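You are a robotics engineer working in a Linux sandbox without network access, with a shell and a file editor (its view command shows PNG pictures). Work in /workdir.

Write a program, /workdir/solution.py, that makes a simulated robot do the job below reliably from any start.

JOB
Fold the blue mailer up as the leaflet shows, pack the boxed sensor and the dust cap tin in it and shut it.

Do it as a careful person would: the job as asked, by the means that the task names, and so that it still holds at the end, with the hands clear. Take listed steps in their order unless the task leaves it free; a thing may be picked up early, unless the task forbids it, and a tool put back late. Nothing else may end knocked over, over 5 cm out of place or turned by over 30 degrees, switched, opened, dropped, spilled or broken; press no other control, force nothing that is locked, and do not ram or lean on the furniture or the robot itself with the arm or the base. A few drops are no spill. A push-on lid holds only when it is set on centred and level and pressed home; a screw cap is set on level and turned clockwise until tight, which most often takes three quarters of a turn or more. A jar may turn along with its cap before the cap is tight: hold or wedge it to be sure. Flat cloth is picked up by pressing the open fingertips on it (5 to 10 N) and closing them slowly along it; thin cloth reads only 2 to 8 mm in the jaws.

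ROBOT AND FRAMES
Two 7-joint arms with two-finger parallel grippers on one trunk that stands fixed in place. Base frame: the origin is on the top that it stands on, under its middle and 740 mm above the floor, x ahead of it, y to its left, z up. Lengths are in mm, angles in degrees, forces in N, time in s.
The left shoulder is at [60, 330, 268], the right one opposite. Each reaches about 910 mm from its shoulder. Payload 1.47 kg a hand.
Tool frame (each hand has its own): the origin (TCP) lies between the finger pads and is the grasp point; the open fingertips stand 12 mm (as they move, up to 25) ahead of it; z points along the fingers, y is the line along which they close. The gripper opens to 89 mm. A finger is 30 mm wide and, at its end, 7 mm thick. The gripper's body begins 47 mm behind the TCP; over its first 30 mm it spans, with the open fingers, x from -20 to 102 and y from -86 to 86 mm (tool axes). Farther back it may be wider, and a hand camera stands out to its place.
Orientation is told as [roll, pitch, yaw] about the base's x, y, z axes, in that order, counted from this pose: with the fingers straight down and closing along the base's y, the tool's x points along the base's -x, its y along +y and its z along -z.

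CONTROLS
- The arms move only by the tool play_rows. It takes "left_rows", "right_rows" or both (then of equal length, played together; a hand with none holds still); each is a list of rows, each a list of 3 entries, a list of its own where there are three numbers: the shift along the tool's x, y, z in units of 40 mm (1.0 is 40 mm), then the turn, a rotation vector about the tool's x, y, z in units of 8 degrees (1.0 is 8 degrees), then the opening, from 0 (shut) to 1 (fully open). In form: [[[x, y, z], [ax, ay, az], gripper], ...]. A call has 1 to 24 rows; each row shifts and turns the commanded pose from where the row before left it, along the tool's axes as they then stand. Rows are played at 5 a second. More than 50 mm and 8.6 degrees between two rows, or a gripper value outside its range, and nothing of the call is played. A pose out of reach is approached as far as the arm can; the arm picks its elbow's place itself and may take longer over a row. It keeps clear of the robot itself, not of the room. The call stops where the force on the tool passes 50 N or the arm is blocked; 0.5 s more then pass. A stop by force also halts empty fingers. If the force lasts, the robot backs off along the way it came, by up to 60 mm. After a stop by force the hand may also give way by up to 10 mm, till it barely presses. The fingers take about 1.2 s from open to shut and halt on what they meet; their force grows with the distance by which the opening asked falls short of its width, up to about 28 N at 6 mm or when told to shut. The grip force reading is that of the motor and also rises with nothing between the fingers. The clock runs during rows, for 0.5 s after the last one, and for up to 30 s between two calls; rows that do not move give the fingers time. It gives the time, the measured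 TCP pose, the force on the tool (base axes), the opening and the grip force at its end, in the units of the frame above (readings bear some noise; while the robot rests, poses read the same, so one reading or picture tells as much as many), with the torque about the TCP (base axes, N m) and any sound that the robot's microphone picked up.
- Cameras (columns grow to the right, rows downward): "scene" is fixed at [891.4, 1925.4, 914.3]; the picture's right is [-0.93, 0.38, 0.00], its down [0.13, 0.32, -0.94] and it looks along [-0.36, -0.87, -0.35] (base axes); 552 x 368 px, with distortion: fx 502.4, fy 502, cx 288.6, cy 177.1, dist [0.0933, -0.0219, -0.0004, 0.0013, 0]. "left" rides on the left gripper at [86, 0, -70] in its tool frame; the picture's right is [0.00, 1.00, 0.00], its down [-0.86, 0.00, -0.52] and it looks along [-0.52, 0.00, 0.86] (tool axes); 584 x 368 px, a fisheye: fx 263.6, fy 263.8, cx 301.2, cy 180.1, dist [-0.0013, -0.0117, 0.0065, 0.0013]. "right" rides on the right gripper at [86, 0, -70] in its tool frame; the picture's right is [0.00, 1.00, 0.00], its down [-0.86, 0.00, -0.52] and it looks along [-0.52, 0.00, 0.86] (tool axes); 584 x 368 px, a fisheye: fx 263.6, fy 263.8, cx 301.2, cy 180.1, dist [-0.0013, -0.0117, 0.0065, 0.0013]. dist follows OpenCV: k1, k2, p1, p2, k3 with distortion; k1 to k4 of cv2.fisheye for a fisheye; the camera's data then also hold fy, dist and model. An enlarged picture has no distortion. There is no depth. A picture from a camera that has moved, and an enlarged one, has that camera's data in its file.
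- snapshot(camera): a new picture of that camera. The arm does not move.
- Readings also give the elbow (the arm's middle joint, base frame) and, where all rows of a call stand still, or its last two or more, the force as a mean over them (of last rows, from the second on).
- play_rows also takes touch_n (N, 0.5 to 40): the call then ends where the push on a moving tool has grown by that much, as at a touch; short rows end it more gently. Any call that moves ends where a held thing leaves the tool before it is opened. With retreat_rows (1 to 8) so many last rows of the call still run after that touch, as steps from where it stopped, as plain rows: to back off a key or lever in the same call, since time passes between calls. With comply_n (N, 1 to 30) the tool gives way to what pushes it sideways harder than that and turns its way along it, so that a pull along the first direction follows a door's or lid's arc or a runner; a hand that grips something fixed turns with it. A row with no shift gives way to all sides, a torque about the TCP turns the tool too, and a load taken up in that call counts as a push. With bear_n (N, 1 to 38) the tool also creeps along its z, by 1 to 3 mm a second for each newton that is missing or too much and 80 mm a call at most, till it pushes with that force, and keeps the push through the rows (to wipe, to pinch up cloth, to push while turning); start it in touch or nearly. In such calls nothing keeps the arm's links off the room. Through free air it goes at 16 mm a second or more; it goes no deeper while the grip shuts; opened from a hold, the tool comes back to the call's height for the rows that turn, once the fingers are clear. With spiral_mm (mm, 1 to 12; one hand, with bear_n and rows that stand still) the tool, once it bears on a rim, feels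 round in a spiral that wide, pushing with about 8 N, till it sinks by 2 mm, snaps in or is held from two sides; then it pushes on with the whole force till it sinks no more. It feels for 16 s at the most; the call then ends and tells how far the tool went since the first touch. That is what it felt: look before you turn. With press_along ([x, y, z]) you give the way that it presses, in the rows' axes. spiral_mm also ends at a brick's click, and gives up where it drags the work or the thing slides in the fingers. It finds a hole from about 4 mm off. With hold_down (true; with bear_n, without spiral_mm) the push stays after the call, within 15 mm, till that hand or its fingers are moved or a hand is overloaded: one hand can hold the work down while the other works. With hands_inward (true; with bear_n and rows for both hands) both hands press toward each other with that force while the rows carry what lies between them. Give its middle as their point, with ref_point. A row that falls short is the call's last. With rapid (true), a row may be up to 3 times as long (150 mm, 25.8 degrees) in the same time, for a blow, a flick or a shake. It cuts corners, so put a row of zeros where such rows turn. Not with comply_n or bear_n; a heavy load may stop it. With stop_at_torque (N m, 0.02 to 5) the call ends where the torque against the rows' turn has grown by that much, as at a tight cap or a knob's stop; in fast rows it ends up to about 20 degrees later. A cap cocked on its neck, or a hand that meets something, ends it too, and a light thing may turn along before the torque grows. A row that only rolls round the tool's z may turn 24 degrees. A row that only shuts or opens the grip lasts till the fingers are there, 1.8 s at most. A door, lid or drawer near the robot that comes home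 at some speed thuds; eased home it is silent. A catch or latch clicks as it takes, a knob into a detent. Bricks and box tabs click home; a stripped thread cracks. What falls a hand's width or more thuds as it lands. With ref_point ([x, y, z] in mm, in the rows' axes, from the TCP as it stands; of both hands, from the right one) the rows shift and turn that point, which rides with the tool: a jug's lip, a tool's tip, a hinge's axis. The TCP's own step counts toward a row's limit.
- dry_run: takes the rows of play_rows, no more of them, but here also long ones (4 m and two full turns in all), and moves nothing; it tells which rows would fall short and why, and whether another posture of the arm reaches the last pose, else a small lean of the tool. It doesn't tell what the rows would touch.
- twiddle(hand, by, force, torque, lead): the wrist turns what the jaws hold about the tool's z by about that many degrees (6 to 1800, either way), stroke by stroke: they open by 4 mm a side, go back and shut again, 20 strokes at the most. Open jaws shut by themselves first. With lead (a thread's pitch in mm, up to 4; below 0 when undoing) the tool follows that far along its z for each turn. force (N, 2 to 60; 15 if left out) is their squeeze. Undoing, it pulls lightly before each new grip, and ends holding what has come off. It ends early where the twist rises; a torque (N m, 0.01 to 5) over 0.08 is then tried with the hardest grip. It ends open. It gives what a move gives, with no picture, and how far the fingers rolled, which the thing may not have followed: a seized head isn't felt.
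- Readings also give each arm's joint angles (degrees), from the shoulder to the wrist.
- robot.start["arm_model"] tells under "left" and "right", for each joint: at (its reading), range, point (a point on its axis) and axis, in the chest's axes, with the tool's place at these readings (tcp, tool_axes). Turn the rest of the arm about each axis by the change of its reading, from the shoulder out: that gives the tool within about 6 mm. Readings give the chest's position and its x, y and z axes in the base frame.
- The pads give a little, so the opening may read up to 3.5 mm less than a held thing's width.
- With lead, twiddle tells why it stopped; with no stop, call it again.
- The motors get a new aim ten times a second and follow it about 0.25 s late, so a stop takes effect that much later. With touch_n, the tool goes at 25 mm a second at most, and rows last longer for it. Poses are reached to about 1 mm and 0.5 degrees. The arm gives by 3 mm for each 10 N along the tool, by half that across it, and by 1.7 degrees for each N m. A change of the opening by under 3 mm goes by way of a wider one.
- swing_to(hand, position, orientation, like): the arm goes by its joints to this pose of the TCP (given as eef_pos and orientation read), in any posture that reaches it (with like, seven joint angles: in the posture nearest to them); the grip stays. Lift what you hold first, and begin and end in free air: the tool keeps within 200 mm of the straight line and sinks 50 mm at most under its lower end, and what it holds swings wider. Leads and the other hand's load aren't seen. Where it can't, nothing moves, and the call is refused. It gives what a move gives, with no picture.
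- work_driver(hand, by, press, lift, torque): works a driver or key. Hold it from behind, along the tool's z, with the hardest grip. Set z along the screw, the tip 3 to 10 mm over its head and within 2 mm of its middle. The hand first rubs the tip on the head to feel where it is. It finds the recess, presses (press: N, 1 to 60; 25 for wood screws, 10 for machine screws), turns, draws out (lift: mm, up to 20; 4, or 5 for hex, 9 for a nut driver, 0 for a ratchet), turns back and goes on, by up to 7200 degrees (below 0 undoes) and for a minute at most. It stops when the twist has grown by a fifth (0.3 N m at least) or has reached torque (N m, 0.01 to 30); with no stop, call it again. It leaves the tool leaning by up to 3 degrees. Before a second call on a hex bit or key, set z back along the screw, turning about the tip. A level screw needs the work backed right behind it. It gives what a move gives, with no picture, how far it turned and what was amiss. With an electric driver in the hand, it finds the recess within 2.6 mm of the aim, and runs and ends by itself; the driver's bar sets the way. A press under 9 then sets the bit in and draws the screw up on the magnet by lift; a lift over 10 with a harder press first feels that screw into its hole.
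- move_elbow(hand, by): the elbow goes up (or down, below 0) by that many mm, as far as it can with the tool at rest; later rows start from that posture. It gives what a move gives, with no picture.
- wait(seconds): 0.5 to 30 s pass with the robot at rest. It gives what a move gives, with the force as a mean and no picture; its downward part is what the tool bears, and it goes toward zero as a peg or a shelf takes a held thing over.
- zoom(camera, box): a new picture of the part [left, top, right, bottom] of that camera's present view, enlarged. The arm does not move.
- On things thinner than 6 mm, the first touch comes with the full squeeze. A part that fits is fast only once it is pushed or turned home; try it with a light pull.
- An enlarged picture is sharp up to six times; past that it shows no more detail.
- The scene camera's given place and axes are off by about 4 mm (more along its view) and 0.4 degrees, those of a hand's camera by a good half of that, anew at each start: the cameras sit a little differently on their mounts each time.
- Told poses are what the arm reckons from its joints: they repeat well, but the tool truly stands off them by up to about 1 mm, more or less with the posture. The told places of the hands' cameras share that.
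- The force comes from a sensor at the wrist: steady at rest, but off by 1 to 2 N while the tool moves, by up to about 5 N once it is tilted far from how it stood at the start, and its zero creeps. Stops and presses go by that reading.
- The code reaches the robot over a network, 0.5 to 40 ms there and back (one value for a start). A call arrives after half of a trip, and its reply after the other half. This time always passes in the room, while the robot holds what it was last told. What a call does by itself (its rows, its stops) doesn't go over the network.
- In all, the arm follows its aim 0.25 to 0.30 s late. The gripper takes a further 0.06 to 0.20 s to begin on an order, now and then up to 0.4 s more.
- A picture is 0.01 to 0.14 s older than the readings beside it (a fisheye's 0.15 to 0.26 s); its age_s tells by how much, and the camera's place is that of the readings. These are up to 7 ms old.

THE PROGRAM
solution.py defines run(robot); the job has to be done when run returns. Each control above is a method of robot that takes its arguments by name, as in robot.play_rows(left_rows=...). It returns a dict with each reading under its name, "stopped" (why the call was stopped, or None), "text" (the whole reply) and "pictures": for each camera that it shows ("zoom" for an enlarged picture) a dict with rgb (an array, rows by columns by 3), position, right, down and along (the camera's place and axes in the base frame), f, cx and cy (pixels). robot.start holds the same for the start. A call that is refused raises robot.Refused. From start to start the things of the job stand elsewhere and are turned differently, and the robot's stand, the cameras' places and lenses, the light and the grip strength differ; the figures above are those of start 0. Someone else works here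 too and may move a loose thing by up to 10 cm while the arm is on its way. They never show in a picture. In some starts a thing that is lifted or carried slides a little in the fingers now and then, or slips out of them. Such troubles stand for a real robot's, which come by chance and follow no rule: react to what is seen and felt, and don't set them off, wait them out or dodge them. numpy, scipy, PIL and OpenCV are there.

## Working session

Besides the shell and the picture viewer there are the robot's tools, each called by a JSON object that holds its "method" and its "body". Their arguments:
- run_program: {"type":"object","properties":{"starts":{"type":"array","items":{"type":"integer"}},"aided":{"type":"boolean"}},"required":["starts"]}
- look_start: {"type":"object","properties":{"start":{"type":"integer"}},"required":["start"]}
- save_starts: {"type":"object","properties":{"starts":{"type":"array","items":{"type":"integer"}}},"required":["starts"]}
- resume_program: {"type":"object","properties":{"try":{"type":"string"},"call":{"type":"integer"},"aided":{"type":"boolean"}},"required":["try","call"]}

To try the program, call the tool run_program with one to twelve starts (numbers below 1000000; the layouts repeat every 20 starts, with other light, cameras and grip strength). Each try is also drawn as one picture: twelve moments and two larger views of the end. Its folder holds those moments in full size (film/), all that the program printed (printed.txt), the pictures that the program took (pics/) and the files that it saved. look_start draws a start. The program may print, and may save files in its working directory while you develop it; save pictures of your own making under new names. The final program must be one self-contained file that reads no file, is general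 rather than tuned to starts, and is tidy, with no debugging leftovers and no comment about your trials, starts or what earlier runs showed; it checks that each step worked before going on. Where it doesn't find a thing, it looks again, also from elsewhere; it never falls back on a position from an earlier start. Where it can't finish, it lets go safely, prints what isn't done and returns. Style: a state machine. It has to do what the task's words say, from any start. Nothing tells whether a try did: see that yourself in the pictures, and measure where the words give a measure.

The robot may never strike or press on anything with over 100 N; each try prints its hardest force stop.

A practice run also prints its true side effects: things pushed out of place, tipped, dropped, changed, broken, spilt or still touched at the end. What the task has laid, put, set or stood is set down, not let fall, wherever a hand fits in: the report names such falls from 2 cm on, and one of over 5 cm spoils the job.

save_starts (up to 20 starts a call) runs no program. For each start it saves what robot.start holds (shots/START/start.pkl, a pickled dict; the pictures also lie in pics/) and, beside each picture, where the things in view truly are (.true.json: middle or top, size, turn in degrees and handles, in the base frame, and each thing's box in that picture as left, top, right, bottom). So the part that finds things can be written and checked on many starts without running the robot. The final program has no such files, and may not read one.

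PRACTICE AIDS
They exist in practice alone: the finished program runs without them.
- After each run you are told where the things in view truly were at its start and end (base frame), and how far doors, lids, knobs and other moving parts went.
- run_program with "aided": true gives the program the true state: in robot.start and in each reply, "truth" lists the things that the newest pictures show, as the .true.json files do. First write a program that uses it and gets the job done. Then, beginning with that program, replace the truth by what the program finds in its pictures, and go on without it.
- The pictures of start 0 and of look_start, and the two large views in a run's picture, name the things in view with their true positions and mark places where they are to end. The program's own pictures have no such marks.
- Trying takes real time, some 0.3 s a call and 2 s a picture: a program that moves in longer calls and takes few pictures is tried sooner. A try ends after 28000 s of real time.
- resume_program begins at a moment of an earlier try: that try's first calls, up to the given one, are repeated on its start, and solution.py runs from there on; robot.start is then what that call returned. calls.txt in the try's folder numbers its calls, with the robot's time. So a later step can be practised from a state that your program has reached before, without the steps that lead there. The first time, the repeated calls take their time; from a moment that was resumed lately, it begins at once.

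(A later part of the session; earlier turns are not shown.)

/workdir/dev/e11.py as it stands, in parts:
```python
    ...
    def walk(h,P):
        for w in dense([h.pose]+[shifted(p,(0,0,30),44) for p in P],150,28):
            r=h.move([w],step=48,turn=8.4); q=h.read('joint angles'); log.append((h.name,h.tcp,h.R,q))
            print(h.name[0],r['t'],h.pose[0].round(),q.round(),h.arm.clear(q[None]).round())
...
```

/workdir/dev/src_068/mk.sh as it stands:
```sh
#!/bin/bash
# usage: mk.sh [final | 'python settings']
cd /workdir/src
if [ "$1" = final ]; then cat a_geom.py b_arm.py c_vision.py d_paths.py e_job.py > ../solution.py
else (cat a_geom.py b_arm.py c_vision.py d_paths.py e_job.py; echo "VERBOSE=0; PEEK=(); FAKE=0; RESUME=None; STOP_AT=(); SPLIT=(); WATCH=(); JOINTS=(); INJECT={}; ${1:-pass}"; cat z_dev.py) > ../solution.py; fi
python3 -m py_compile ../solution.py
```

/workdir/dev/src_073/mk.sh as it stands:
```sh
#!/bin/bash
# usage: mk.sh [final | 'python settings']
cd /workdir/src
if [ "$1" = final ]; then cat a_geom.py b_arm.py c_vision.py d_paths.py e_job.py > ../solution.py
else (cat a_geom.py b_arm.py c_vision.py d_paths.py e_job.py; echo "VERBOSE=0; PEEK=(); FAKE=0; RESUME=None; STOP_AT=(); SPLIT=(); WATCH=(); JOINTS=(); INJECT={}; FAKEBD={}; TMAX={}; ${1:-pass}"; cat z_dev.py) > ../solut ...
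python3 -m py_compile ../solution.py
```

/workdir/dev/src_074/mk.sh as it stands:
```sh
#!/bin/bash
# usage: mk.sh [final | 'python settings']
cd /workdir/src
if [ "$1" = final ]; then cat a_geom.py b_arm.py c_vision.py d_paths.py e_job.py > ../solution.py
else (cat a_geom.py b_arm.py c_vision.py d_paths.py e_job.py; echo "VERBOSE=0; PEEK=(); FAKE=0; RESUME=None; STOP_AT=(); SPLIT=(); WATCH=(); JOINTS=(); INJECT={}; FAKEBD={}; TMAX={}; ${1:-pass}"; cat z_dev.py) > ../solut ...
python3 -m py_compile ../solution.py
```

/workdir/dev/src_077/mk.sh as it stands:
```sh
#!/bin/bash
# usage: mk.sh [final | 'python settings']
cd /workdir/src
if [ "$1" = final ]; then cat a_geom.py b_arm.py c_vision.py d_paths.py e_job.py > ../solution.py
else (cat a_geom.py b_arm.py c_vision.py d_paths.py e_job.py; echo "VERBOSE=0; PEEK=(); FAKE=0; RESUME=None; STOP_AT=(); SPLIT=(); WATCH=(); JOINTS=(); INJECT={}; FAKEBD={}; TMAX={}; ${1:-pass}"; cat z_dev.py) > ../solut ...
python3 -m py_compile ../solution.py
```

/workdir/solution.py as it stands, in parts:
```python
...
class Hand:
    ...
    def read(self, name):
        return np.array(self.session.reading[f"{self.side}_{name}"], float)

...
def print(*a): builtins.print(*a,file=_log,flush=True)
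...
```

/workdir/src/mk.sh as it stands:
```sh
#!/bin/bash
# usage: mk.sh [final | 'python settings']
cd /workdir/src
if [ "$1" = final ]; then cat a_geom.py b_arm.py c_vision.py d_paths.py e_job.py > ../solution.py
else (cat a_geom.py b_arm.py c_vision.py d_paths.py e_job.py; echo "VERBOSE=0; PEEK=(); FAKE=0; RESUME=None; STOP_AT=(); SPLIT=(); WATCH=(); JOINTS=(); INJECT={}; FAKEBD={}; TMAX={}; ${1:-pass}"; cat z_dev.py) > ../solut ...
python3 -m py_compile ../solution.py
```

View /workdir/runs/078_start3/film.png

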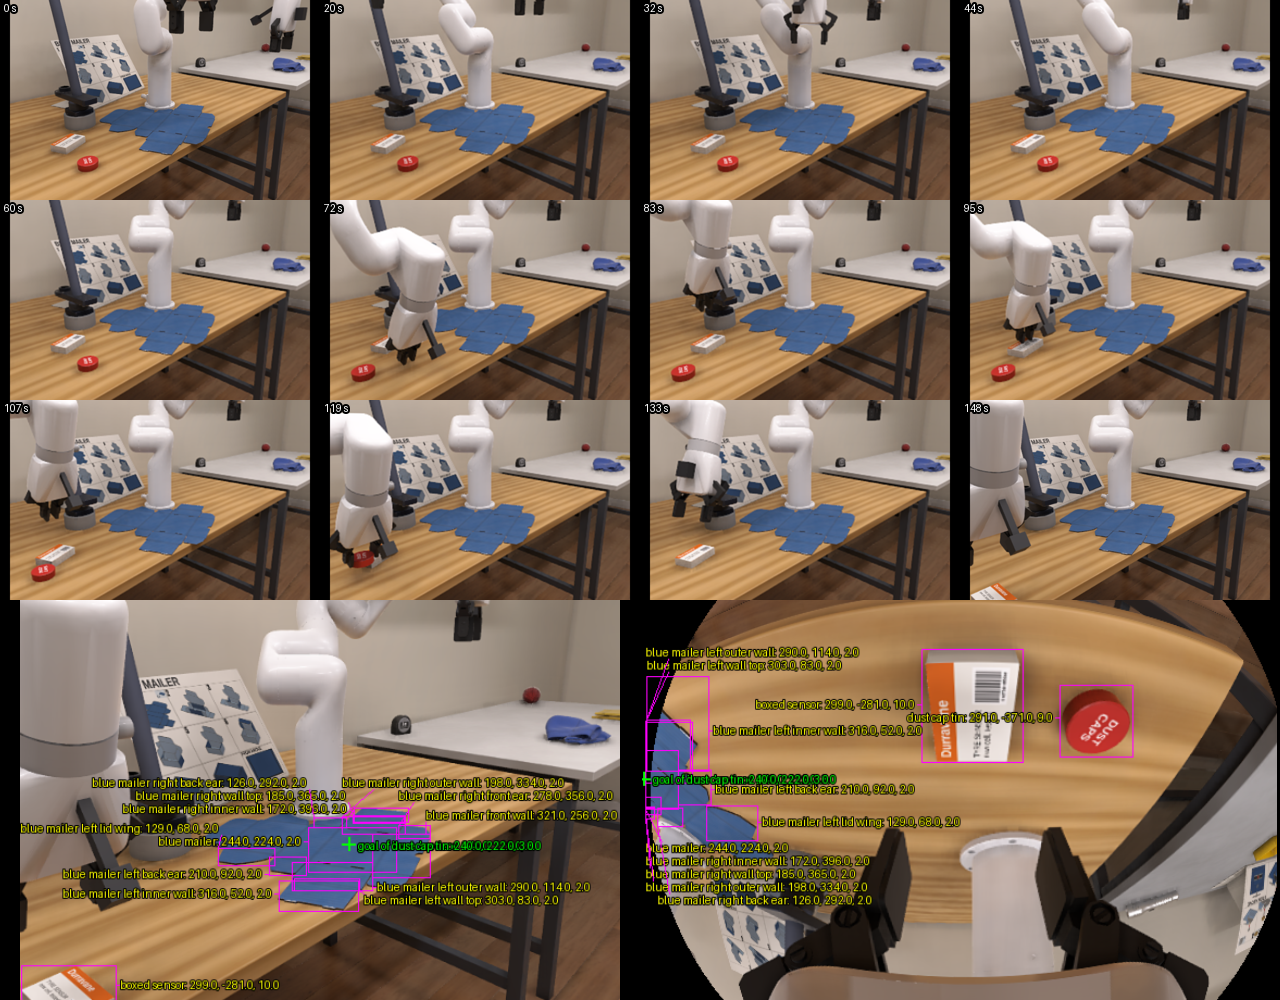

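```bash
cd /workdir; cat > dev/ends.py <<'E'
import sys,glob,os
from PIL import Image,ImageDraw
run=sys.argv[1]; ds=sorted(glob.glob(f'runs/{run}_start*'),key=lambda d:int(d.split('start')[1]))
W,H=400,250; im=Image.new('RGB',(W*4,H*3))
for i,d in enumerate(ds):
    ps=sorted(glob.glob(d+'/pics/*.png')); p=Image.open(ps[-1]).convert('RGB').resize((W,H)); ImageDraw.Draw(p).text((5,5),d.split('start')[1],fill='yellow'); im.paste(p,(i%4*W,i//4*H))
im.save(f'dev/ends_{run}.png')
E
python3 dev/ends.py 077; ls runs/077_start100 runs/077_start100/film; src/mk.sh final; awk 'length>120' solution.py | wc -l; python3 -m pyflakes solution.py 2>&1 | head; timeout 60 python3 dev/fake2.py 7 12 2>&1 | tail -8
```

```text
runs/077_start100:
calls.txt
film
film.png
pics
printed.txt
solution.py

runs/077_start100/film:
00_0s.png
01_31s.png
02_69s.png
03_92s.png
04_134s.png
05_171s.png
06_243s.png
07_312s.png
08_434s.png
09_540s.png
10_703s.png
11_782s.png
0
python3.13: No module named pyflakes
b_arm:372: UserWarning: Gimbal lock detected. Setting third angle to zero since it is not possible to uniquely determine all angles.
#### start 7
  WARN call 113 t 146 right {'ik': -1} ['pinch', 'go', 'stand_back', 'travel']
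The mailer is folded, packed and shut.
t 653 calls 433 swings 15 warns 1 cpu 6
#### start 12
The mailer is folded, packed and shut.
t 718 calls 495 swings 19 warns 0 cpu 7
```

View /workdir/dev/ends_077.png

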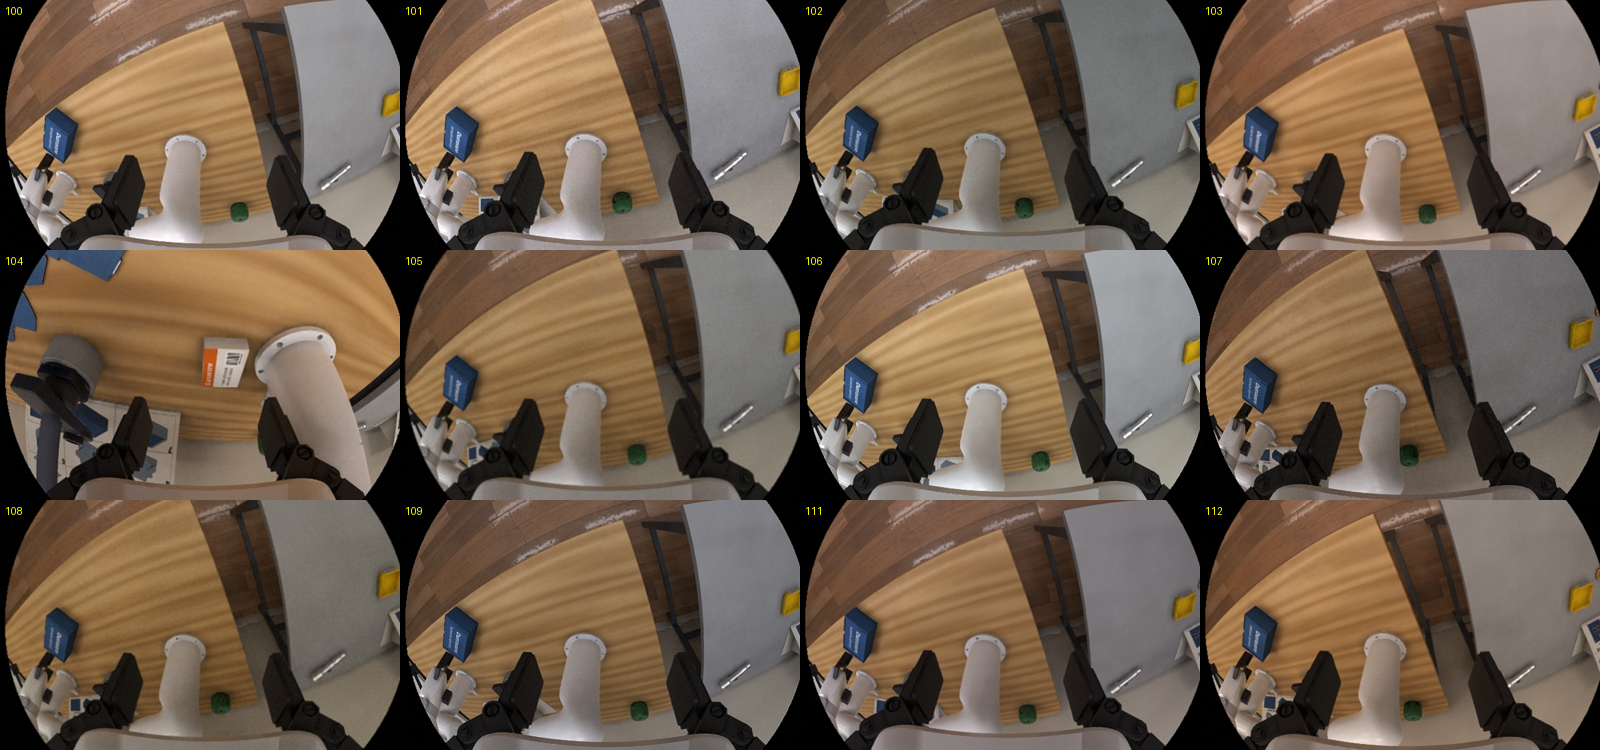

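```bash
cd /workdir; cat > dev/ends2.py <<'E'
import sys,glob,os,json
import numpy as np
from PIL import Image,ImageDraw
run=sys.argv[1]; ds=sorted(glob.glob(f'runs/{run}_start*'),key=lambda d:int(d.split('start')[1]))
W,H=380,270; im=Image.new('RGB',(W*4,H*3))
for i,d in enumerate(ds):
    best=None
    for f in sorted(glob.glob(d+'/pics/*.png'))[-2:]:
        p=Image.open(f).convert('RGB'); a=np.asarray(p).astype(int); m=(a[...,2]>a[...,0]+35)&(a[...,2]>a[...,1]+15)
        if best is None or m.sum()>best[0]: best=(m.sum(),p,m)
    _,p,m=best; y,x=[np.median(v) for v in np.nonzero(m)]
    p=p.crop((int(x-105),int(y-75),int(x+105),int(y+75))).resize((W,H),Image.LANCZOS); ImageDraw.Draw(p).text((5,5),d.split('start')[1],fill='yellow'); im.paste(p,(i%4*W,i//4*H))
im.save(f'dev/ends2_{run}.png')
E
python3 dev/ends2.py 077; cp -r src dev/src_079; cp solution.py dev/final_079.py; python3 - <<'E'
import ast,re
s=open('/workdir/solution.py').read(); t=ast.parse(s)
names=set()
for n in ast.walk(t):
    if isinstance(n,(ast.FunctionDef,ast.ClassDef)): names.add(n.name)
for n in t.body:
    if isinstance(n,ast.Assign):
        for x in ast.walk(n.targets[0]):
            if isinstance(x,ast.Name): names.add(x.id)
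    if isinstance(n,(ast.Import,ast.ImportFrom)): names|={a.asname or a.name for a in n.names}
print([n for n in names if len(re.findall(r'\b'+re.escape(n)+r'\b',s))<2])
E
head -30 solution.py
```

```text
['__getitem__', 'run']
"""Folds the blue mailer as its leaflet shows, packs the sensor and the tin, and shuts it.

Lengths are in mm and angles in degrees. The mailer's own frame has its origin under the middle
of the floor, y toward the lid and z up. A "place" is [x, y, yaw] in the base frame.
"""
import re
from collections import Counter, namedtuple
from contextlib import suppress
from itertools import islice, product
from operator import itemgetter

import cv2
import numpy as np
from scipy.sparse import csr_matrix
from scipy.sparse.csgraph import dijkstra
from scipy.spatial.transform import Rotation


# ---------------------------------------------------------------- geometry

def vec(*values):
    return np.array(values, float)


def unit(v):
    return np.asarray(v, float) / np.linalg.norm(v)


def sin(angle):
    return np.sin(np.radians(angle))
```

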